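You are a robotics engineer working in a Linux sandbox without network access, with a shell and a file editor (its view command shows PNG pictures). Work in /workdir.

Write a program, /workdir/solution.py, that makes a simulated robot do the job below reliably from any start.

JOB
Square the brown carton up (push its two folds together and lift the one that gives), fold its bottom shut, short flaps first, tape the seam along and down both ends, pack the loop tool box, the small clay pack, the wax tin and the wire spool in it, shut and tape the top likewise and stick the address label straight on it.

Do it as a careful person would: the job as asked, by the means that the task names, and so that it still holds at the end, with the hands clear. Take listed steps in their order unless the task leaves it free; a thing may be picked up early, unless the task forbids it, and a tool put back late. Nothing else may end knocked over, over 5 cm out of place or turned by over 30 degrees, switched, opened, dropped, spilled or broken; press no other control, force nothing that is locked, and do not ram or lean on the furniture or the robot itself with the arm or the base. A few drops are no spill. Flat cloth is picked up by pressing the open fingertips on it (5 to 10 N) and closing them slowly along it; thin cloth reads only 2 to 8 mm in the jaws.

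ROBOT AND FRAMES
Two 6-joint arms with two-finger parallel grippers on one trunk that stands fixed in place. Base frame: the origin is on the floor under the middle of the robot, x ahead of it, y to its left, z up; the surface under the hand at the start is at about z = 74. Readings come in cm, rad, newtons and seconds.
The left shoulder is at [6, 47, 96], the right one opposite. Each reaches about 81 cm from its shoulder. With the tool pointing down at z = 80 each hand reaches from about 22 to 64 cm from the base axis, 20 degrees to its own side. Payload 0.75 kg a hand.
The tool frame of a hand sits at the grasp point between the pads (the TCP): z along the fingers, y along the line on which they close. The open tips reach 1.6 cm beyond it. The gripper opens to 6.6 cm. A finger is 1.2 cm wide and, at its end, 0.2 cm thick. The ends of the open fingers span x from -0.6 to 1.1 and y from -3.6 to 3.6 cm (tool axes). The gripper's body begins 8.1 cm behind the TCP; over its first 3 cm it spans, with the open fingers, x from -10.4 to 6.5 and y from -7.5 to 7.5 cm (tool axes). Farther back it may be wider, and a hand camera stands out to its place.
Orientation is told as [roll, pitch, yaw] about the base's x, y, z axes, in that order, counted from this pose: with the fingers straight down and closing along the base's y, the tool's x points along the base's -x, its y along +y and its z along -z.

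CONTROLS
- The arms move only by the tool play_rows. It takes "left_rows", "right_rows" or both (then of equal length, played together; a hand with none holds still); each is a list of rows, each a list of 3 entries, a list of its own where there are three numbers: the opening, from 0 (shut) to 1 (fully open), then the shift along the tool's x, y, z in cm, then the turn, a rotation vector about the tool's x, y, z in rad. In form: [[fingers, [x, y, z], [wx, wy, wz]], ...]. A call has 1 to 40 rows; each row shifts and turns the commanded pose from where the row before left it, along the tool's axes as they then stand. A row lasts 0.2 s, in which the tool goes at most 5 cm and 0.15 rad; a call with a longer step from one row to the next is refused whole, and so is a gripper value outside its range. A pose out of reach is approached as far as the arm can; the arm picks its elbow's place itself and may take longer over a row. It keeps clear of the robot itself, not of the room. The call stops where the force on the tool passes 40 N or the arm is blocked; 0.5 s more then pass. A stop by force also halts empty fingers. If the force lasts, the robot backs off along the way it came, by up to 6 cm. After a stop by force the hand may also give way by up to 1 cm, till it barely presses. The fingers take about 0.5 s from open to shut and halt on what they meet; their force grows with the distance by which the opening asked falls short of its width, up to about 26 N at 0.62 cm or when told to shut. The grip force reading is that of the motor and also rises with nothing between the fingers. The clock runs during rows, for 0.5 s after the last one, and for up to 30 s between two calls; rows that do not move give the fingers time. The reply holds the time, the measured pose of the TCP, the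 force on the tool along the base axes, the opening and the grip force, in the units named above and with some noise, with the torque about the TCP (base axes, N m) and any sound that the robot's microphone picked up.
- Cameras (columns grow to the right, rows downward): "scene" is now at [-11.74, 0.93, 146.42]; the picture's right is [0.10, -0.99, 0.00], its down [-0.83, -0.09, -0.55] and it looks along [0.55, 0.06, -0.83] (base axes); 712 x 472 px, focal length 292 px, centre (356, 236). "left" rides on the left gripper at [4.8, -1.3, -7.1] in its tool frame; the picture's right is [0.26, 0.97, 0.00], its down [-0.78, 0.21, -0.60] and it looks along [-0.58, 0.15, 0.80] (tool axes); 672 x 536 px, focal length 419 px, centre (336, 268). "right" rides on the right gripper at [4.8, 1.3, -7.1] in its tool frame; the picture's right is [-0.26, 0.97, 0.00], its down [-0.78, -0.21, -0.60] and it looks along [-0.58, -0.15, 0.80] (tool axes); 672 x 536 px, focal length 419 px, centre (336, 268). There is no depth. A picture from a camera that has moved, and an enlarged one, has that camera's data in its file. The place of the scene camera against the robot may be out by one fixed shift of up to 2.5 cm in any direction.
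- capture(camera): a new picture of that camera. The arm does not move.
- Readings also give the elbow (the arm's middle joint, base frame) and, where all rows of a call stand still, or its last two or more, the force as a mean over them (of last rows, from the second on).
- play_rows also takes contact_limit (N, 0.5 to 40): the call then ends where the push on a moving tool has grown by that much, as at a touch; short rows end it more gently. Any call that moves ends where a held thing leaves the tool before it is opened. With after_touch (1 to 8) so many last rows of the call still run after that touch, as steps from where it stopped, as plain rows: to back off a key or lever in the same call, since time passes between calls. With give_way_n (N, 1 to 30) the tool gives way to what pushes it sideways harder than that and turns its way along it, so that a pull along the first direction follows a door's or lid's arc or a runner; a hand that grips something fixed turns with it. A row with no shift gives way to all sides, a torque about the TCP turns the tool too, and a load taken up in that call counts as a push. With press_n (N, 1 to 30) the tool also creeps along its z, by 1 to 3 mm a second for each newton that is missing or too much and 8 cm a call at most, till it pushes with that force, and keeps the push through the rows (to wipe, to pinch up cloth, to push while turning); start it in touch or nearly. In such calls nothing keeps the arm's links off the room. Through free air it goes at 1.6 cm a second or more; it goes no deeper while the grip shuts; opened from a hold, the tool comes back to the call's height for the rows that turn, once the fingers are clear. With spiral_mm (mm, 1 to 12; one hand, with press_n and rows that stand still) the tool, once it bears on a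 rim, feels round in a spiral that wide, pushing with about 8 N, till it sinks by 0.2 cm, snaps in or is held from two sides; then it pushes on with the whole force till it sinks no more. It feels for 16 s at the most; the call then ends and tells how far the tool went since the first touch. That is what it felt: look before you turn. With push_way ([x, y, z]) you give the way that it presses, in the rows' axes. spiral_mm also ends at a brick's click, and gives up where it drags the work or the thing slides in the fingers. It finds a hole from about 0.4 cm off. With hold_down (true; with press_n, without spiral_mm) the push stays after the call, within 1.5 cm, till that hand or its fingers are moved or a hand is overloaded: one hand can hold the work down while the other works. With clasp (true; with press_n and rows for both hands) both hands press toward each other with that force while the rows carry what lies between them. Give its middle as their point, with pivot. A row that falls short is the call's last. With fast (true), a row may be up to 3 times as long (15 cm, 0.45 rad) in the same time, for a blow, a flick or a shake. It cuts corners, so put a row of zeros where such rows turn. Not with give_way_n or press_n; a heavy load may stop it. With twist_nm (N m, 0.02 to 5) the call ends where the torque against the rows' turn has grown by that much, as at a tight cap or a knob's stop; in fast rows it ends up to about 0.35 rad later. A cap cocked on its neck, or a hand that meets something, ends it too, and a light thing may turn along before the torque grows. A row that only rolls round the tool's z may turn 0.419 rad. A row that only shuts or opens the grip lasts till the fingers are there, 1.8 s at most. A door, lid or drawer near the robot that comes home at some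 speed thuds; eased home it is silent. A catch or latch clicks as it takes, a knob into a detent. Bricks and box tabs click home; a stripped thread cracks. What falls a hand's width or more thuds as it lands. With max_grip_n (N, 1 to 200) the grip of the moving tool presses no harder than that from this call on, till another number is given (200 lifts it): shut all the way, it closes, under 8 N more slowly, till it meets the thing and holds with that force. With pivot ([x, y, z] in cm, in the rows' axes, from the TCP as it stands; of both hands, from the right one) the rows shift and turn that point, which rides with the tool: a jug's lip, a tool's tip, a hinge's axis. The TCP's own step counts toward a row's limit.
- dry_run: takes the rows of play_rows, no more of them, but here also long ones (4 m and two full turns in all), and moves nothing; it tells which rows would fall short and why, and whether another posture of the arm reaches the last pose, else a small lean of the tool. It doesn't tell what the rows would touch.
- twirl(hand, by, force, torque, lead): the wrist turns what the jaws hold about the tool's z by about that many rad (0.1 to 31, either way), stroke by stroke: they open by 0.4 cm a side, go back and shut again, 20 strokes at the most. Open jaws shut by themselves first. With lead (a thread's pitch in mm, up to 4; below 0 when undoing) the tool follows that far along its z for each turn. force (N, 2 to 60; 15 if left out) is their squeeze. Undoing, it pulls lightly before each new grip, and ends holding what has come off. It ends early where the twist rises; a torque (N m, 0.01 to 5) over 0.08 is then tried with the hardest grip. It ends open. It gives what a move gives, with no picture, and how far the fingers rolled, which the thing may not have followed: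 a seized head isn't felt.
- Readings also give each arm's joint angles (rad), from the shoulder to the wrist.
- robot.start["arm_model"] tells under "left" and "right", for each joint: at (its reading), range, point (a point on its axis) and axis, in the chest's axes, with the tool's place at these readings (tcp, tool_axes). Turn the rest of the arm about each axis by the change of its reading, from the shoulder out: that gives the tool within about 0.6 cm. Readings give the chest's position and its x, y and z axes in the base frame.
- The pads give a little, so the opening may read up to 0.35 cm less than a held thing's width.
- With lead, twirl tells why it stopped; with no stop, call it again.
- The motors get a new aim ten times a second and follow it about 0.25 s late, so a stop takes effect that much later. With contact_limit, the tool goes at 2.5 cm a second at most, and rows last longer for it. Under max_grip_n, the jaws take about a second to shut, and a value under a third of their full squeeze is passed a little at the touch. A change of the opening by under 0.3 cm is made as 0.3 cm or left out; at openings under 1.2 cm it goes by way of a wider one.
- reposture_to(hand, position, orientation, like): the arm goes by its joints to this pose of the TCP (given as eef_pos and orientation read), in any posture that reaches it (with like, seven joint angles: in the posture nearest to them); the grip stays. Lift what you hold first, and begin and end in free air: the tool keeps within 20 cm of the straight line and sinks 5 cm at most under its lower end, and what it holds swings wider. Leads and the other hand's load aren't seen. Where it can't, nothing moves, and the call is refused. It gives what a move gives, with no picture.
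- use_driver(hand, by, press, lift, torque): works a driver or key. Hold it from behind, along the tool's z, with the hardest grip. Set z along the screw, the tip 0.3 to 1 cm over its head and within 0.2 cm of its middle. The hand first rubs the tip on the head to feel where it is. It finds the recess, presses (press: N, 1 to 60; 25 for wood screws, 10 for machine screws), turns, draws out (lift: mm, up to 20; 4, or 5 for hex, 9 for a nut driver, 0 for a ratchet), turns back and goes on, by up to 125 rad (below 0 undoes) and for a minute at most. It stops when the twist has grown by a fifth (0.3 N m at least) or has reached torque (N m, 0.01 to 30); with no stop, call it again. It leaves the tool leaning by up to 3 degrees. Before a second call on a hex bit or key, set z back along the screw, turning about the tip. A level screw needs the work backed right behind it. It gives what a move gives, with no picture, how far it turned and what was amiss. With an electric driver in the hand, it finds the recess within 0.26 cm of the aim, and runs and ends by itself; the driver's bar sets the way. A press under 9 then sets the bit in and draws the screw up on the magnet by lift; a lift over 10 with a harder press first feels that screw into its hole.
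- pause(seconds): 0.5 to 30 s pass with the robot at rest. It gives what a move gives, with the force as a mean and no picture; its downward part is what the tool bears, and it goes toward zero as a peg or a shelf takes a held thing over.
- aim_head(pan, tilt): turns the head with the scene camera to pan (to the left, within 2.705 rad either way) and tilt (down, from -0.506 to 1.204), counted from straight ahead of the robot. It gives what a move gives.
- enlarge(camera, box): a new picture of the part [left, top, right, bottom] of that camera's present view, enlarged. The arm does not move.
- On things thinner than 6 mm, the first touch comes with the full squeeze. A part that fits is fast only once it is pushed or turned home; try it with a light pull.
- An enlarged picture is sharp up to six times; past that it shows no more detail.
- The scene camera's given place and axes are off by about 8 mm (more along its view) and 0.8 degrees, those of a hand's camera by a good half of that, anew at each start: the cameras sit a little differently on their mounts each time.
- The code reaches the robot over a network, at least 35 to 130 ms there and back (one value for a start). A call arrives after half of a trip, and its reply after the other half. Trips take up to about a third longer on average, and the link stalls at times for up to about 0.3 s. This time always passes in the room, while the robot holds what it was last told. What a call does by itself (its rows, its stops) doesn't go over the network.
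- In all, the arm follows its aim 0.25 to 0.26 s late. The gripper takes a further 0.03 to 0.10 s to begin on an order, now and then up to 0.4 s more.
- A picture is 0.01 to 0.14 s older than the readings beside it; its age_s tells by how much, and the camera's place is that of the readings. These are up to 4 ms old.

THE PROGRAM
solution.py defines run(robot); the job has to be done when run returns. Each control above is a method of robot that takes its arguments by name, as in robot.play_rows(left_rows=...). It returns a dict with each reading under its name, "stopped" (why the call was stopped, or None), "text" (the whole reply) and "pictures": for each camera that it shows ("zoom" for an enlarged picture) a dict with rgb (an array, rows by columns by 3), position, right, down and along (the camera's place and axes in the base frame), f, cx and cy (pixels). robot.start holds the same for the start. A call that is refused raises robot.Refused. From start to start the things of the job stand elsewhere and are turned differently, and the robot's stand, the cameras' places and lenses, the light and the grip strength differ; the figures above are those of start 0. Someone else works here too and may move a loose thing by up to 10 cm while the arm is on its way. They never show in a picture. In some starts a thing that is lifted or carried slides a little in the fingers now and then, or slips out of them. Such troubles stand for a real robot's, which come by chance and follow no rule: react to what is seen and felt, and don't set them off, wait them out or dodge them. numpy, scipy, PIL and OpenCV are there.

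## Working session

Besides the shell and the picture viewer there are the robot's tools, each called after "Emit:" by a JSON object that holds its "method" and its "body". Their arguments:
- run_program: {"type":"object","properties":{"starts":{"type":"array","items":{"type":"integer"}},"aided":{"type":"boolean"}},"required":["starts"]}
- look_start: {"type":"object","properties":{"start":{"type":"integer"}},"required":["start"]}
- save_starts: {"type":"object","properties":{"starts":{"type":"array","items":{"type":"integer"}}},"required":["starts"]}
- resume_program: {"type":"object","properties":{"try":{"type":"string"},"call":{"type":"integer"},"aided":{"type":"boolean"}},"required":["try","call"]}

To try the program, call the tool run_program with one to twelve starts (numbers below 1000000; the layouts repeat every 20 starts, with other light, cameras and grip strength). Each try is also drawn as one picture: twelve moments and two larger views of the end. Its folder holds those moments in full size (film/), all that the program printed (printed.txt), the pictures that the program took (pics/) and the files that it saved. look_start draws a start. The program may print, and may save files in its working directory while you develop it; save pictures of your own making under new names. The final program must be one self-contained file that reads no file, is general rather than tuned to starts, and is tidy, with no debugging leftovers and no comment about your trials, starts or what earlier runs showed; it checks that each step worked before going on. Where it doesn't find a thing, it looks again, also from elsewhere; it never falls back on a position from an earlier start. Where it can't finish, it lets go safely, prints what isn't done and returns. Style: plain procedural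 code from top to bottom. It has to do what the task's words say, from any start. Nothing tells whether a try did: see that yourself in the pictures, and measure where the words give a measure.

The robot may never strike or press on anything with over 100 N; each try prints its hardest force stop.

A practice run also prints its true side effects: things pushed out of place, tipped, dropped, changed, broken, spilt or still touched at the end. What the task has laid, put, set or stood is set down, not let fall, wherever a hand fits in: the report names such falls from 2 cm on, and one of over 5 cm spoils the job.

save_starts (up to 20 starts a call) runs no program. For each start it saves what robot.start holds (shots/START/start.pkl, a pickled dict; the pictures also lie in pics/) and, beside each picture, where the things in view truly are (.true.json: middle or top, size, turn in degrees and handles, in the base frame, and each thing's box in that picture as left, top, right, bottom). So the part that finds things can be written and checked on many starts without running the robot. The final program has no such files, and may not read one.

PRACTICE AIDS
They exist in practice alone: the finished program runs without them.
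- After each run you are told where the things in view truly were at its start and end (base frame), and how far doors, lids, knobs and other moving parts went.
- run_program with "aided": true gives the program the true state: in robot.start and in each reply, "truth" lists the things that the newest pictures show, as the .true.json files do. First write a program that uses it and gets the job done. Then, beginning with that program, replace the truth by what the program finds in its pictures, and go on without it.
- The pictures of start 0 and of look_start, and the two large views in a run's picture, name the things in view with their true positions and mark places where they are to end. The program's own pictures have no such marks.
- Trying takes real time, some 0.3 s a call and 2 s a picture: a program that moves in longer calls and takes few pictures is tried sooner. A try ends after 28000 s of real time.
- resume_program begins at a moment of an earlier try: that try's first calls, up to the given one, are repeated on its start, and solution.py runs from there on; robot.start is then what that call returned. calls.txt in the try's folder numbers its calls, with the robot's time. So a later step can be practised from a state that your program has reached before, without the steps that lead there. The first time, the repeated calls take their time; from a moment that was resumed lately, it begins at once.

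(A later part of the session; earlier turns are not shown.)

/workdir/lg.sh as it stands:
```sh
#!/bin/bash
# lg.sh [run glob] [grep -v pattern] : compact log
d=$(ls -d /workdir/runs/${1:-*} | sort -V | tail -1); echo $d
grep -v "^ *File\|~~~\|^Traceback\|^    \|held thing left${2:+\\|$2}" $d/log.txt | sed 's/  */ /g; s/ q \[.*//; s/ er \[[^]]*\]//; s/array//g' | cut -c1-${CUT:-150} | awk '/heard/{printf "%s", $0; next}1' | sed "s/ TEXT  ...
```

```bash
cd /workdir && cat dev/vision.py
```

```text
from motion import *

LENGTH, WIDTH, WALL, SHORT_WALL, FLAP, BOARD = 22.0, 15.0, 9.6, 8.8, 7.62, 0.35
LENS = {'left': vec(4.8, -1.3, -7.1), 'right': vec(4.8, 1.3, -7.1)}
FACING = {'left': axes([-0.58, 0.15, 0.8], x=[0.26, 0.97, 0]), 'right': axes([-0.58, -0.15, 0.8], x=[-0.26, 0.97, 0])}


# ---------------------------------------------------------------- pictures

def camera_pose(camera, shot, offset=None, mount=None):
    """Where a camera truly was for a picture, given the errors of the joints and of its mount."""
    place, R = shot['position'], axes(shot['along'], x=shot['right'])
    mount = S[camera]['mount'] if mount is None else mount
    if camera == 'scene':
        return place + mount[:3], turn(mount[3:]) @ R
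    offset = S[camera]['offset'] if offset is None else offset
    (p0, R0), (p1, R1) = shot['tool'], fk(camera, shot['joints'] + offset)
    return p1 + R1 @ (R0.T @ (place - p0) + mount[:3]), R1 @ turn(mount[3:]) @ R0.T @ R


def take(robot, camera, box=None):
    if camera in HANDS:
        note(robot.pause(seconds=0.5))
    if box is None:
        shot = dict(note(robot.capture(camera=camera))['pictures'][camera])
    else:
        shot = dict(note(robot.enlarge(camera=camera, box=box))['pictures']['zoom'])
    if camera in HANDS:
        shot.update(tool=read_pose(camera), joints=read_joints(camera))
    shot['pose'] = camera_pose(camera, shot)
    return shot


def project(shot, points, at=None):
    place, R = shot['pose'] if at is None else at
    d = (np.asarray(points, float) - place) @ R
    return shot['f'] * d[..., :2] / np.maximum(d[..., 2:], 0.5) + vec(shot['cx'], shot['cy'])


def close_up(robot, centre, radius):
    """An enlarged picture of the scene camera round a point."""
    whole = S['overview']
    u, v = project(whole, centre)
    r = radius * whole['f'] / ((centre - whole['pose'][0]) @ whole['pose'][1][:, 2])
    rows, columns = whole['rgb'].shape[:2]
    box = np.clip([u - 1.5 * r, v - r, u + 1.5 * r, v + r], 0, [columns, rows, columns, rows])
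    return take(robot, 'scene', [int(b) for b in box])


def plan_view(shot, image, z, centre, radius):
    """An image as if all lay at height z and was seen from above, and the place of each half centimetre in it."""
    steps = np.arange(-radius, radius, 0.5)
    grid = np.stack(np.meshgrid(centre[0] + steps, centre[1] + steps, z, indexing='ij'), -1)[:, :, 0]
    uv = project(shot, grid).astype(np.float32) - 0.5
    return cv2.remap(image, uv[..., 0], uv[..., 1], cv2.INTER_LINEAR, borderValue=np.nan), grid


def find_edges(shot, channel, points, along, inward, reach, at=None, least=0.06):
    """Seeks the step in a channel across each point of a model's edges: image points, normals, found."""
    uv = project(shot, points, at)
    tangent = project(shot, points + 0.1 * along, at) - uv
    normal = tangent[:, ::-1] * vec(-1, 1) / np.linalg.norm(tangent, axis=1, keepdims=True)
    normal *= -np.sign(((project(shot, points + 0.1 * inward, at) - uv) * normal).sum(1, keepdims=True))
    steps = np.arange(-reach - 2, reach + 2.01, 0.25)
    probes = uv[:, None] + steps[None, :, None] * normal[:, None] - 0.5
    values = map_coordinates(channel, [probes[..., 1], probes[..., 0]], order=1, cval=np.nan)
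    steps = steps[4:-4]
    fall = np.nan_to_num(values[:, :-8] - values[:, 8:]) * (1 - 0.3 * np.abs(steps) / reach)
    peak = fall.max(1, keepdims=True)
    near = np.clip(fall.argmax(1)[:, None] + np.arange(-4, 5), 0, len(steps) - 1)
    share = np.maximum(np.take_along_axis(fall, near, 1) - 0.5 * peak, 0) + 1e-9
    return uv + normal * ((steps[near] * share).sum(1) / share.sum(1))[:, None], normal, peak[:, 0] > least


def edge_points(edges, spacing=1.2):
    """Points, directions and inward directions along edges given as (from, to, inward)."""
    rows = []
    for a, b, inward in np.array(edges, float):
        count = max(2, int(np.linalg.norm(b - a) / spacing))
        rows += [(a + (b - a) * t, unit(b - a), inward) for t in np.arange(1, count + 1) / (count + 1)]
    return np.array(rows).transpose(1, 0, 2)


def climb(score, x, steps, halvings):
    """Pattern search for the greatest score; a step of zero keeps that value fixed."""
    x, best = np.array(x, float), score(x)
    for size in 0.5 ** np.arange(halvings + 1):
        for _ in range(12):
            start = x
            for step in np.diag(steps)[np.nonzero(steps)[0]] * size:
                best, x = max([(best, x)] + [(score(y), y) for y in (x + step, x - step)], key=first)
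            if x is start:
                break
            best, x = max([(best, x), (score(2 * x - start), 2 * x - start)], key=first)
    return x, best


def paint(shot, image, solids, value):
    """Fills the outlines of convex solids, each given by its corners."""
    for corners in solids:
        uv = np.clip(project(shot, corners) - 0.5, -3000, 3000)
        cv2.fillConvexPoly(image, cv2.convexHull((16 * uv).astype(np.int32)), value, shift=4)
    return image


def covered(shot, image, solids):
    """The sum and the mean of an image over the outlines of some solids."""
    mask = paint(shot, np.zeros(image.shape, np.uint8), solids, 1)
    mean = cv2.mean(image, mask)[0]
    return mean * cv2.countNonZero(mask), mean


def balanced(shot):
    """The picture in units of the grey table's colour."""
    grid = np.stack(np.meshgrid(np.arange(30, 62), np.arange(-40, 42), TABLE), -1).reshape(-1, 3)
    rgb = cv2.GaussianBlur(shot['rgb'].astype(np.float32), (0, 0), 0.8)
    uv = project(shot, grid).astype(int)
    some = rgb[tuple(uv[((uv >= 0) & (uv < rgb.shape[1::-1])).all(1)].T[::-1])]
    grey = some[np.ptp(some, axis=1) < 0.28 * some.mean(1)]
    if len(grey) < 20:
        return rgb / 90
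    level = grey.mean(1)
    return rgb / np.median(grey[np.abs(level / np.percentile(level, 72) - 1.05) < 0.2], axis=0)


def ramp(image, low, high):
    return np.clip(2 * (image - low) / (high - low) - 1, -1, 1).astype(np.float32)


def colours(shot):
    """For each colour, an image that runs from -1 where it is surely absent to 1 where it surely is."""
    if 'colours' not in shot:
        rgb = balanced(shot)
        level = rgb.mean(2)
        r, g, b = np.moveaxis(rgb / (level[..., None] + 0.15), 2, 0)
        bright, warm = ramp(level, 1.35, 1.75), ramp(r - b, 0.12, 0.28)
        red, green = ramp(r - 1.7 * g, 0, 0.5), ramp(g - np.maximum(r, b), 0.1, 0.3)
        blue = np.minimum(ramp(b - np.maximum(r, g), 0.25, 0.6), ramp(rgb[..., 2], 0.4, 0.8))
        shot['colours'] = dict(
            red=np.maximum(red, np.minimum(bright, 0)), green=np.maximum(green, np.minimum(bright, 0)),
            blue=np.maximum(blue, np.minimum(bright, 0)), orange=ramp(r - b, 0.85, 1.2),
            cream=np.minimum(np.maximum(bright, np.minimum(warm, 0.5)), -np.maximum(green, ramp(r - 2.2 * g, 0, 0.5))),
            white=np.minimum(ramp(level, 0.4, 2), ramp(r - b, 0.6, 0.3)),
            yellow=np.minimum(ramp(g - b, 0.5, 0.8), ramp(r - g, 0.6, 0.4)),
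            brown=np.maximum(ramp(r - b, 0.2, 0.5), -np.clip((level - 0.35) / 0.25, 0.1, 1)),
            shades=np.dstack([np.log(level + 0.1), 0.7 * (r - b)]))
    return shot['colours']


# ---------------------------------------------------------------- the flat carton and the calibration

def flat_model(place):
    """The edges of the flaps that lie on top of the flat carton at (x, y, yaw) of its middle."""
    edges, half, slot = [], (LENGTH + WIDTH) / 2, 0.27
    for s in (1, -1):
        for a, b, root, za, zb in ((WIDTH - half + slot, half - slot, WALL / 2, 1.22, 1.22),
                                   (slot - half, WIDTH - half - slot, SHORT_WALL / 2, 0.71, 1.21)):
            near, far = s * root, s * (root + FLAP)
            edges += [((a, near, za), (a, far, za), (1, 0, 0)), ((b, near, zb), (b, far, zb), (-1, 0, 0)),
                      ((a, far, za), (b, far, zb), (0, -s, 0))]
    points, along, inward = edge_points(edges) @ rz(place[2]).T
    return points + vec(place[0], place[1], TABLE), along, inward


def spot_flat(shot, guess=(42, -15, -90), radius=45, turns=90):
    """The rough (x, y, yaw) of the flat carton in a picture, or None."""
    rgb = cv2.GaussianBlur(shot['rgb'].astype(np.float32), (0, 0), 1.5)
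    brown, grid = plan_view(shot, np.where(rgb.sum(2) > 60, (rgb[..., 0] - rgb[..., 2]) / (rgb.sum(2) + 40), np.nan), TABLE + 1, guess, radius)
    if np.isfinite(brown).sum() < 3000:
        return None
    score = np.nan_to_num(ramp(brown - np.nanpercentile(brown, 15), 0.05, 0.11))
    u, v = np.meshgrid(*[np.arange(-26, 26.1, 0.5)] * 2, indexing='ij')
    best = (0, None)
    for yaw in guess[2] + np.arange(-turns, turns, 2):
        c, s = cos_sin(yaw)
        out = np.maximum(np.abs(c * u + s * v) - (LENGTH + WIDTH) / 2, np.abs(c * v - s * u) - WALL / 2 - FLAP)
        shape = ((out < 0) * 1.0 - (out >= 0) * (out < 3)).astype(np.float32)
        match = cv2.filter2D(score, -1, shape, borderType=cv2.BORDER_CONSTANT)
        k = np.unravel_index(match.argmax(), match.shape)
        if match[k] > best[0]:
            best = (match[k], vec(*grid[k][:2], yaw))
    return best[1] if best[0] > 2000 else None


def redness(shot):
    return (shot['rgb'][..., 0].astype(np.float32) - shot['rgb'][..., 2]) / 300


def find_flat(robot, guess):
    for radius in (23, 34):
        shot = close_up(robot, vec(*guess[:2], TABLE), radius)
        place = spot_flat(shot, guess, radius + 17, 2 * radius)
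        if place is None:
            continue
        for reach in (12, 6, 3):
            uv, normal, found = find_edges(shot, redness(shot), *flat_model(place), reach)
            place = least_squares(lambda x: ((project(shot, flat_model(x)[0]) - uv) * normal).sum(1) * found, place, loss='cauchy').x
        if found.sum() > 50:
            return place
    raise Mishap('the flat carton was not found')


def flat_sighting(shot, rough):
    """Matches the flat carton's edges in a picture from a camera whose place is only roughly known."""
    rough = spot_flat(shot, rough, 32, 14)
    if rough is None:
        return None
    model, (place, R), x = flat_model(rough), shot['pose'], np.zeros(6)
    for reach in (16, 10, 6, 4, 3, 3):
        uv, normal, found = find_edges(shot, redness(shot), *model, reach, (place + x[:3], turn(x[3:] / 30) @ R))

        def misfit(x):
            return ((project(shot, model[0], (place + x[:3], turn(x[3:] / 30) @ R)) - uv) * normal).sum(1)
        x = least_squares(lambda x: np.r_[misfit(x)[found], x * (1 if reach > 8 else 0.1)], x, loss='cauchy', f_scale=max(0.3, reach / 8)).x
    found &= np.abs(misfit(x)) < 1
    return (uv, normal, found) if found.sum() > 60 else None


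def viewpoints(hand, centre, count):
    """Reachable poses from which a hand's camera sees a point, with the wrist in many postures."""
    dice, pool = np.random.default_rng(0), []
    for _ in range(1500):
        sight = unit([dice.uniform(-0.6, 0.8), dice.uniform(-0.3, 1.2) * SIGN[hand], -1])
        R = axes(sight, x=[0.3, 1, 0.1]) @ rz(dice.uniform(0, 360)) @ rx(-9) @ FACING[hand].T
        p = centre - sight * dice.uniform(32, 42) - R @ LENS[hand]
        q = ik(hand, p, R)
        free = p[2] > TABLE + 20 and 22 < p[0] < 52 and np.linalg.norm((p - SHOULDER[hand])[:2]) > 27
        if free and slack(q) > 0.15 and q[4] < 1.7 and abs(q[3]) < 1.6 and abs(q[5]) < 2.5:
            pool.append((q, p, R))
    chosen = pool[:1]
    while len(chosen) < count:
        chosen.append(max(pool, key=lambda a: min(np.linalg.norm((a[0] - b[0]) * vec(2, 2, 1, 1, 2, 1)) for b in chosen)))
    return [(p, R) for _, p, R in sorted(chosen, key=lambda a: a[0][5])]


def gather_views(robot, rough):
    centre = vec(rough[0], rough[1], TABLE + 1)
    views = [('scene', close_up(robot, centre, 21))]
    for hand in HANDS:
        for p, R in viewpoints(hand, centre, 9):
            try:
                swing(robot, hand, p, R)
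            except (Mishap, robot.Refused):
                rest(hand)
                continue
            views.append((hand, take(robot, hand)))
        park(robot, hand)
    return views


def fit_errors(views, rough):
    """The errors of the joints and cameras, and the flat carton's place, that best explain the views."""
    def unpack(y):
        errors = {'scene': dict(mount=np.r_[1.5 * y[24:27], np.radians(0.6) * y[27:30]])}
        for hand, z in zip(HANDS, (y[:12], y[12:24])):
            errors[hand] = dict(offset=np.radians([0.7, 0.4, 0.4, 3, 3, 3]) * z[:6],
                                mount=np.r_[FACING[hand] @ (vec(0.3, 0.3, 0.8) * z[6:9]), np.radians(0.3) * z[9:]])
        return errors, rough + vec(3, 3, 5) * y[30:]

    def distances(y):
        errors, place = unpack(y)
        points = flat_model(place)[0]
        return [((project(shot, points, camera_pose(camera, shot, **errors[camera])) - seen[0]) * seen[1]).sum(1)[seen[2]]
                if seen else np.zeros(0) for (camera, shot), seen in zip(views, sightings)]

    def misfit(y, scale):
        d = np.concatenate(distances(y))
        return np.r_[y, np.sign(d) * scale * np.sqrt(np.log1p((d / scale) ** 2)) / 5]

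    sightings, y = [flat_sighting(shot, rough) for _, shot in views], np.zeros(33)
    for scale in (40, 8, 3):
        y = least_squares(misfit, y, args=(scale,), ftol=1e-4).x
    for reach in (8, 4):
        errors, place = unpack(y)
        sightings = [find_edges(shot, redness(shot), *flat_model(place), reach, camera_pose(camera, shot, **errors[camera]))
                     for camera, shot in views]
        y = least_squares(misfit, y, args=(reach / 3,), ftol=1e-4).x
    matched = [camera for (camera, _), d in zip(views, distances(y)) if (np.abs(d) < 2.5).sum() > 50]
    return (*unpack(y), 'scene' in matched and min(matched.count(hand) for hand in HANDS) >= 5)


def calibrate(robot):
    """Finds the errors of both arms and all three cameras from views of the flat carton; gives its place."""
    S['scene'] = dict(mount=np.zeros(6))
    park(robot, *HANDS)
    note(robot.aim_head(pan=-0.05 + 0.12 * S['attempt'] * (-1) ** S['attempt'], tilt=0.85))
    S['overview'] = take(robot, 'scene')
    rough = spot_flat(S['overview'])
    if rough is None:
        raise Mishap('the flat carton was not found')
    rough = find_flat(robot, rough)
    views = gather_views(robot, rough)
    if np.abs(find_flat(robot, rough) - rough).max() > 0.7:
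        raise Mishap('the flat carton has been moved')
    errors, place, good = fit_errors(views, rough)
    if not good:
        raise Mishap('the views of the flat carton do not agree')
    for camera in errors:
        S[camera].update(errors[camera])
    S['overview']['pose'] = camera_pose('scene', S['overview'])
    park(robot, *HANDS)
    return place


# ---------------------------------------------------------------- the things on the table
# A size is (length, width, rounding, height); a thing is its place (x, y, yaw) followed by its size.

ITEMS = {'loop tool box': ((13, 3.8, 0, 2.4), 'green'), 'clay pack': ((9, 4.5, 0, 3.2), 'cream'),
         'wire spool': ((4.8, 4.8, 2.4, 3.4), 'blue'), 'wax tin': ((5.1, 5.1, 2.55, 2.6), 'red')}
TUB, FEEDER, LABEL = (11.8, 11.8, 5.9, 11.1), (12, 12, 0, 7.5), (11.4, 7.6, 0, 7.5)
GUN = {'roll': ((8.6, 2.6), (10.5, 10.5, 5.25, 5.3), 0.5), 'handle': ((-3.95, -0.1), (12.5, 2, 0, 4.4), 1.4)}
CORNERS = np.array([(a, b) for a in (-1, 1) for b in (-1, 1)])


def beyond(place, ahead, aside=0):
    return vec(*place[:3]) + rz(place[2]) @ vec(ahead, aside, 0)


def beside(points, thing):
    """How far points lie outside a thing's footprint."""
    x, y, yaw, length, wide, rounding = thing[:6]
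    local = np.abs((points[..., :2] - vec(x, y)) @ rz(yaw)[:2, :2]) - vec(length, wide) / 2 + rounding
    return np.linalg.norm(np.maximum(local, 0), axis=-1) + np.minimum(local.max(-1), 0) - rounding


def clearance(points, names):
    return min(np.maximum(beside(points, S['things'][name]), points[:, 2] - TABLE - S['things'][name][6]).min() for name in names)


def others(*names):
    return [name for name in S['things'] if name not in names]


def solid(thing, foot=0):
    """The corners of a block, or of a can if it has a rounding."""
    x, y, yaw, length, wide, rounding, high = thing
    rim = np.array(cos_sin(np.arange(0, 360, 15))).T * rounding if rounding else CORNERS * vec(length, wide) / 2
    return np.vstack([np.c_[rim, np.full(len(rim), z)] for z in (foot, high)]) @ rz(yaw).T + vec(x, y, TABLE)


def spot(shot, image, size, z, centre, radius, hollow=99):
    """How well a footprint at height z fills a colour that ends round it, and the place where it does so best."""
    reach = int(np.hypot(*size[:2])) + 7
    view, grid = plan_view(shot, image, z, centre, radius + reach / 2)
    patch, found = np.stack(np.meshgrid(*[np.arange(-reach, reach + 1) / 2] * 2, indexing='ij'), -1), []
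    for yaw in range(-80, 100, 180 if size[2] else 10):
        out = beside(patch, (0, 0, yaw, *size))
        inside, ring = (out < 0) & (out > -hollow), (out > 0.7) & (out < 3)
        match = cv2.filter2D(np.nan_to_num(view, nan=-0.3), -1, (inside / inside.sum() - ring / ring.sum()) / 2)
        match = match[reach:-reach, reach:-reach]
        k = np.unravel_index(match.argmax(), match.shape)
        found.append((match[k], vec(*grid[reach:, reach:][k][:2], yaw)))
    return max(found, key=first)


def fit_solids(shot, image, solids, guess, turns=True):
    return climb(lambda x: covered(shot, image, solids(x))[0], guess, vec(1, 1, 6 * turns), 4)[0]


def item_colour(shot, name):
    """An item's colour, made neutral where taller things may hide it."""
    hidden = [solid(np.add(S['things'][other], (0, 0, 0, 1, 1, 0.5 * (other == 'tub'), 0.3)), 7 * (other == 'label'))
              for other in ('tub', 'label') if other in S['things']]
    hidden += [solid(S['things']['carton'])] if S['stance'] == 'lying' else list(carton_corners(S['carton'], S['stance']))
    return paint(shot, colours(shot)[ITEMS[name][1]].copy(), hidden, -0.1)


def find_item(shot, name, centre, radius):
    size, image = ITEMS[name][0], item_colour(shot, name)
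    match, place = spot(shot, image, size, TABLE + 0.7 * size[3], centre, radius)
    if match > 0.55:
        S['things'][name] = (*fit_solids(shot, image, lambda x: [solid((*x, *size))], place, not size[2]), *size)
    DEBUG(None, 'item', name, match, shot)
    return match > 0.55


def spot_label(shot, centre, radius, height):
    """The place of a label that lies level at a height over the table, or None."""
    white = colours(shot)['white']
    match, place = spot(shot, white, LABEL, TABLE + height, centre, radius)
    DEBUG(None, 'note', 'label match', 100 * match, place)
    return fit_solids(shot, white, lambda x: [solid((*x, *LABEL[:3], height), height)], place) if match > 0.5 else None


def find_label(shot, centre, radius):
    place = spot_label(shot, centre, radius, LABEL[3])
    if place is not None:
        S['things'].update(label=(*place, *LABEL), feeder=(*beyond(place, 2), *FEEDER))
    DEBUG(None, 'item', 'label', 1, shot)
    return place is not None


def find_gun(shot, centre, radius):
    """Finds the tape gun; its place is that of the grip on its handle."""
    def parts(place):
        return [solid((*beyond(place, *offset), *size), foot) for offset, size, foot in GUN.values()]

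    orange = colours(shot)['orange']
    match, roll = spot(shot, orange, GUN['roll'][1], TABLE + 4, centre, radius)
    places = [beyond((*roll[:2], yaw), *np.negative(GUN['roll'][0])) for yaw in range(-90, 91, 4)]
    place = fit_solids(shot, orange, parts, max(places, key=lambda x: covered(shot, orange, parts(x))[0]))
    found = match > 0.55 and covered(shot, orange, parts(place)[1:])[1] > 0.2
    if found:
        S['gun'] = place
        S['things'].update({name: (*beyond(place, *offset), *size) for name, (offset, size, _) in GUN.items()})
    DEBUG(None, 'item', 'gun', match, shot)
    return found


def find_tub(shot, centre, radius):
    match, place = spot(shot, colours(shot)['yellow'], TUB, TABLE + TUB[3], centre, radius, hollow=1)
    if match > 0.25:
        S['things']['tub'] = (*place, *TUB)
    return match > 0.25


def table_edge(shot):
    """The x of the table's front edge: its brown rim, or the robot's own deck where that hides it."""
    view, grid = plan_view(shot, colours(shot)['brown'], TABLE, (28, 15), 30)
    brown = np.nanpercentile(view[44:76], 35, axis=1)
    return grid[44 + brown.argmax(), 0, 0] + 1 if brown.max() > 0 else 22


# ---------------------------------------------------------------- the opened carton
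# Its state is its place, its skew and the angles of the four upper flaps, counted inward from upright.

HALF_LENGTH, HALF_WIDTH = 11.15, 7.65
X, Y, YAW, SKEW, NEAR, FAR, LEFT_END, RIGHT_END = range(8)
RIM = np.array([(1, t, 1, 0) for t in np.linspace(-0.9, 0.9, 7)] + [(t, 1, 0, 1) for t in np.linspace(-0.94, 0.94, 18)])
RIM = np.vstack([RIM, -RIM])


def carton_panels(state, stance):
    """Middle and half sides of each wall and flap. The carton is 'lying', 'on flaps' or 'on bottom'."""
    c, s = cos_sin(state[SKEW])
    along, across, panels = vec(0, 1, 0), vec(c, s, 0), []
    sides = ((-HALF_WIDTH * across, along, NEAR), (HALF_WIDTH * across, -along, FAR),
             (HALF_LENGTH * along, across, LEFT_END), (-HALF_LENGTH * along, -across, RIGHT_END))
    for middle, way, flap in sides:
        half, high = (HALF_LENGTH, WALL / 2) if flap in (NEAR, FAR) else (HALF_WIDTH, SHORT_WALL / 2)
        panels.append((middle, half * way, high * UP))
        for k, angle in ((1, state[flap]), (-1, 90 * (stance == 'on bottom'))):
            c, s = cos_sin(angle)
            reach = FLAP / 2 * (k * c * UP + s * vec(way[1], -way[0], 0))
            panels.append((middle + k * high * UP + reach, (half - 0.35) * way, reach))
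    height = {'lying': HALF_WIDTH * across[0] + 0.2, 'on flaps': WALL / 2 + FLAP, 'on bottom': WALL / 2 + 0.2}[stance]
    panels = np.array(panels) @ (rz(state[YAW]) @ ry(-90 * (stance == 'lying'))).T
    panels[:, 0] += vec(state[X], state[Y], TABLE + height)
    return panels


def carton_corners(state, stance):
    panels = carton_panels(state, stance)
    return panels[:, :1] + CORNERS @ panels[:, 1:]


def carton_edges(shot, panels):
    """Image points and outward normals of the panels' outlines, where no other panel hides them."""
    eye, middle, sides = shot['pose'][0], panels[:, 0], panels[:, 1:]
    units = sides / np.linalg.norm(sides, axis=2, keepdims=True)
    normal = np.cross(units[:, 0], units[:, 1])
    points, out, along = middle[:, None] + RIM[:, :2] @ sides, RIM[:, 2:] @ units, RIM[:, :1:-1] @ units
    sideways = np.cross(along, points - eye)
    sideways *= np.sign((sideways * out).sum(2, keepdims=True))
    points = points + BOARD / 2 * normal[:, None] * np.sign((sideways * normal[:, None]).sum(2, keepdims=True))
    rays = points.reshape(-1, 3) - eye
    t = ((middle - eye) * normal).sum(1) / (rays @ normal.T + 1e-9)
    hits = eye + t[..., None] * rays[:, None] - middle
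    inside = (np.abs(np.einsum('npk,pak->npa', hits, units)) < np.linalg.norm(sides, axis=2) + 0.1).all(2)
    own = np.repeat(np.eye(len(panels), dtype=bool), len(RIM), axis=0)
    seen = ~(inside & (t < 0.997) & ~own).any(1)
    uv = project(shot, eye + rays[seen])
    tangent = project(shot, eye + rays[seen] + 0.1 * along.reshape(-1, 3)[seen]) - uv
    return uv, tangent[:, ::-1] * vec(-1, 1) / np.linalg.norm(tangent, axis=1, keepdims=True)


def fit_carton(shot, guess, stance, free):
    """The state that best fits the carton's outline and edges, the share of those edges that show, and how brown it is."""
    brown, shades = colours(shot)['brown'], colours(shot)['shades']
    near_card = cv2.dilate((brown > 0.5).astype(np.float32), np.ones((7, 7)))[..., None]
    pixel = np.linalg.norm(vec(guess[X], guess[Y], 85) - shot['pose'][0]) / shot['f']

    def slopes(blur):
        return (np.dstack(np.gradient(cv2.GaussianBlur(shades, (0, 0), blur), axis=(1, 0))) * 2.5 * blur * near_card).astype(np.float32)

    def outline(state):
        return covered(shot, brown, carton_corners(state, stance))

    def edges(state, slope):
        uv, normal = carton_edges(shot, carton_panels(state, stance))
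        g = cv2.remap(slope, (uv - 0.5).astype(np.float32)[None], None, cv2.INTER_LINEAR)[0].reshape(-1, 2, 2)
        step = np.linalg.norm((g * normal[..., None]).sum(1), axis=1)
        return step / (step + 0.15)

    def score(state, slope):
        return (edges(state, slope) - 0.25).sum() + 1.5 * pixel ** 2 * outline(state)[0]

    index, rough, fine = np.arange(8), slopes(3), slopes(1.5)
    steps = vec(1, 1, 3, 3, 8, 8, 8, 8) * np.isin(index, free)
    state = climb(lambda x: outline(x)[0], guess, 3 * steps * (index < (4 if stance == 'lying' else 3)), 2)[0]
    for _ in range(2):
        for flap in index[NEAR:][steps[NEAR:] > 0]:
            options = [np.where(index == flap, angle, state) for angle in range(-48, 103, 5)]
            state = max(options, key=lambda x: score(x, rough) - 0.1 * abs(x[flap] - guess[flap]))
        state = climb(lambda x: score(x, rough), state, steps / 2, 1)[0]
    state = climb(lambda x: score(x, fine), state, steps / 4, 2)[0]
    return state, edges(state, fine).mean(), outline(state)[1]


def shows_tape(shot, points, across):
    """Whether the card is clearly more orange at each of some points than to both sides of it."""
    def tint(offsets):
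        u, v = np.moveaxis(project(shot, points[:, None] + np.outer(offsets, across)) - 0.5, 2, 0)
        red, blue = (map_coordinates(shot['rgb'][..., k].astype(float), [v, u], order=1) for k in (0, 2))
        return np.median((red - blue) / (red + blue + 10), axis=1)

    DEBUG(None, 'note', 'tint', 10 * (tint(np.linspace(-1.2, 1.2, 9)) - tint((-6, -5, -4, 4, 5, 6))))
    return (tint(np.linspace(-1.2, 1.2, 9)) - tint((-6, -5, -4, 4, 5, 6)) > 0.12).all()


def DEBUG(robot, *a, **k): pass
```

```bash
cd /workdir && ls runs | sort -V | tail -14; for s in 37; do CUT=190 ./lg.sh "112_start$s"; done; ls runs/112_start37/o runs/112_start37/film; grep -h variant runs/112_*/log.txt
```

```text
110_start27
111_start27
112_start30
112_start31
112_start32
112_start33
112_start34
112_start35
112_start36
112_start37
112_start38
112_start39
112_start44
112_start48
/workdir/runs/112_start37
variant 1
[67] MISHAP the flat carton has been moved
[67] at l tip [ 24.4 54.9 108.3] e [-0.4 -0.1 -0.1] F [0. 0. 1.] w 6.6
[67] at r tip [ 24.9 -55. 108.5] e [ 0.1 -0. 0.1] F [ 0. 0. -3.] w 6.6
where calibrate:294 < get_bearings:21
== done 0 calibrate on the flat carton tries 2 call 149 t 286.3
[152] gun 0.70 [ 40.7 -50.4 5. ] ('err', ([-7.7, -2.1]), 0)
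[155] note label match 88.7 [57.5 13.5 20. ]
[155] label 1.00 [57.7 13.3 20.8] ('err', ([0.3, 0.4]), 1)
[156] loop tool box 0.84 [47.1 9.7 88.1] ('err', ([0.6, 0.4]), 0)
[156] clay pack 0.92 [36. 17.1 63. ] ('err', ([0.2, 0.2]), 1)
[156] wire spool 0.93 [ 54.4 28.6 -80. ] ('err', ([0.4, 0.6]), -23)
[156] wax tin 0.75 [ 32.3 35.6 -80. ] ('err', ([0.2, 0.3]), 23)
[156] goal flat [ 45.2 -18.7 -97.3] [ 37.5 -18. -80. ] 5.8
== done 1 find the things tries 1 call 156 t 289.5 gun [48.4, -48.3] 5.0
[159] loop tool box 0.85 [47.1 9.6 88.5] ('err', ([0.6, 0.3]), 0)
[159] clay pack 0.92 [36. 17.1 62.2] ('err', ([0.2, 0.2]), 0)
[159] wire spool 0.93 [ 54.4 28.5 -80. ] ('err', ([0.4, 0.5]), -23)
[159] wax tin 0.76 [ 32.3 35.6 -80. ] ('err', ([0.2, 0.3]), 23)
[159] grasp clay pack [ 36. 17.1 242.2] 1.9 [16 0 0]
[163] clay pack 0.87 [35.9 17.2 62.2] ('err', ([0.1, 0.4]), 0)
[170] clay pack there 0.71 [35.9 17.2 62.2] ('err', ([0.1, 0.4]), 0)
width 4.49
[174] goal clay pack [ 38.4 21.7 140. ]
[186] loop tool box 0.85 [47.1 9.6 87.8] ('err', ([0.6, 0.3]), 0)
[186] clay pack 0.84 [ 38.5 21.7 -39.2] ('err', ([0.3, 0.3]), 1)
[186] wire spool 0.94 [ 54.4 28.5 -80. ] ('err', ([0.4, 0.5]), -23)
[186] wax tin 0.75 [ 32.3 35.6 -80. ] ('err', ([0.2, 0.3]), 23)
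[186] grasp loop tool box [47.1 9.6 87.8] 1.8 [ 16 -14 0]
[190] loop tool box 0.74 [46.8 10.1 88.9] ('err', ([0.3, 0.8]), 1)
[194] loop tool box there 0.66 [46.8 10.1 88.9] ('err', ([0.3, 0.8]), 1)
width 3.94
[197] goal loop tool box [ 46.2 25.6 300. ]
[209] loop tool box 0.93 [ 46.2 25.3 -61.1] ('err', ([0.2, 0.3]), 0)
[209] clay pack 0.83 [ 38.5 21.7 -38.9] ('err', ([0.3, 0.3]), 1)
[209] wire spool 0.94 [ 54.4 28.5 -80. ] ('err', ([0.4, 0.5]), -23)
[209] wax tin 0.75 [ 32.3 35.6 -80. ] ('err', ([0.2, 0.3]), 23)
== done 2 make room tries 3 call 209 t 376.4
[212] goal flat is [ 45.1 -18.7 -97.5]
[223] goal flat is [ 38.1 -18.3 -84. ]
[232] goal flat is [ 37.3 -17.7 -81. ]
[250] carton [ 35.8 -10.2 9.5 -17.2 0. 0. 0. 0. ] 0.67 0.93 rb0
[259] carton [ 34.8 1.3 2. -46.1 0. 0. 0. 0. ] 0.61 0.91 
 [264] STOP stopped in row 2 (left hand): the force on the tool passed its limit at 40 N (the readings are from after the stop); the commanded pose is now the mea
[264] MISHAP stopped in row 2 (left hand): the force on the tool passed its limit at 40 N (the readings are from after the stop); the commanded pose is now the measured one
[264] at l tip [34.4 18.6 76.1] e [ 0.2 -0.5 0.8] F [-2. -0. 3.] w 5.02
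[264] at r tip [ 24.8 -55. 108.2] e [ 0.1 0. -0.3] F [1. 0. 1.] w 5.0
where settle:332 < approach:52 < push_open:274 < square_up:343
[282] carton [ 34.8 1.3 1.8 -44.6 0. 0. 0. 0. ] 0.61 0.91 
 [293] STOP stopped in row 9 (left hand): the force on the tool passed its limit at 41 N (the readings are from after the stop); the commanded pose is now the mea
[293] MISHAP stopped in row 9 (left hand): the force on the tool passed its limit at 41 N (the readings are from after the stop); the commanded pose is now the measured one
[293] at l tip [34.2 19.1 74.2] e [-0.1 1.4 0.2] F [-1. 3. 7.] w 4.86
[293] at r tip [ 35.7 -15.8 84.7] e [ 0.4 -0.8 0.3] F [3. 3. 1.] w 5.0
where both:269 < push_open:277 < square_up:343
[313] carton [ 34.9 1.4 1.8 -46.1 0. 0. 0. 0. ] 0.61 0.91 
[332] carton [33.1 0.4 3.9 -9.9 0. 0. 0. 0. ] 0.62 0.80 
[340] carton [ 33. 2.3 3.5 -11.9 0. 0. 0. 0. ] 0.61 0.80 
[350] carton [ 32.9 2. 2.6 -12.2 0. 0. 0. 0. ] 0.60 0.79 
[361] carton [ 32.9 1.6 2.8 -11.8 0. 0. 0. 0. ] 0.61 0.79 
== FAILED 3 square the carton up tries 9 call 369 t 758.4
runs/112_start37/film:
00_0s.png
01_26s.png
02_70s.png
03_98s.png
04_134s.png
05_184s.png
06_236s.png
07_320s.png
08_407s.png
09_513s.png
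10_707s.png
11_758s.png

runs/112_start37/o:
0068_mishap.jpg
0163_claypack.jpg
0170_claypackthere.jpg
0190_looptoolbox.jpg
0194_looptoolboxthere.jpg
0250_carton.jpg
0259_carton.jpg
0265_mishap.jpg
0282_carton.jpg
0294_mishap.jpg
0313_carton.jpg
0332_carton.jpg
0340_carton.jpg
0350_carton.jpg
0361_carton.jpg
variant 1
variant 0
variant 1
variant 0
variant 1
variant 1
variant 1
variant 1
variant 1
variant 1
variant 0
variant 1
```

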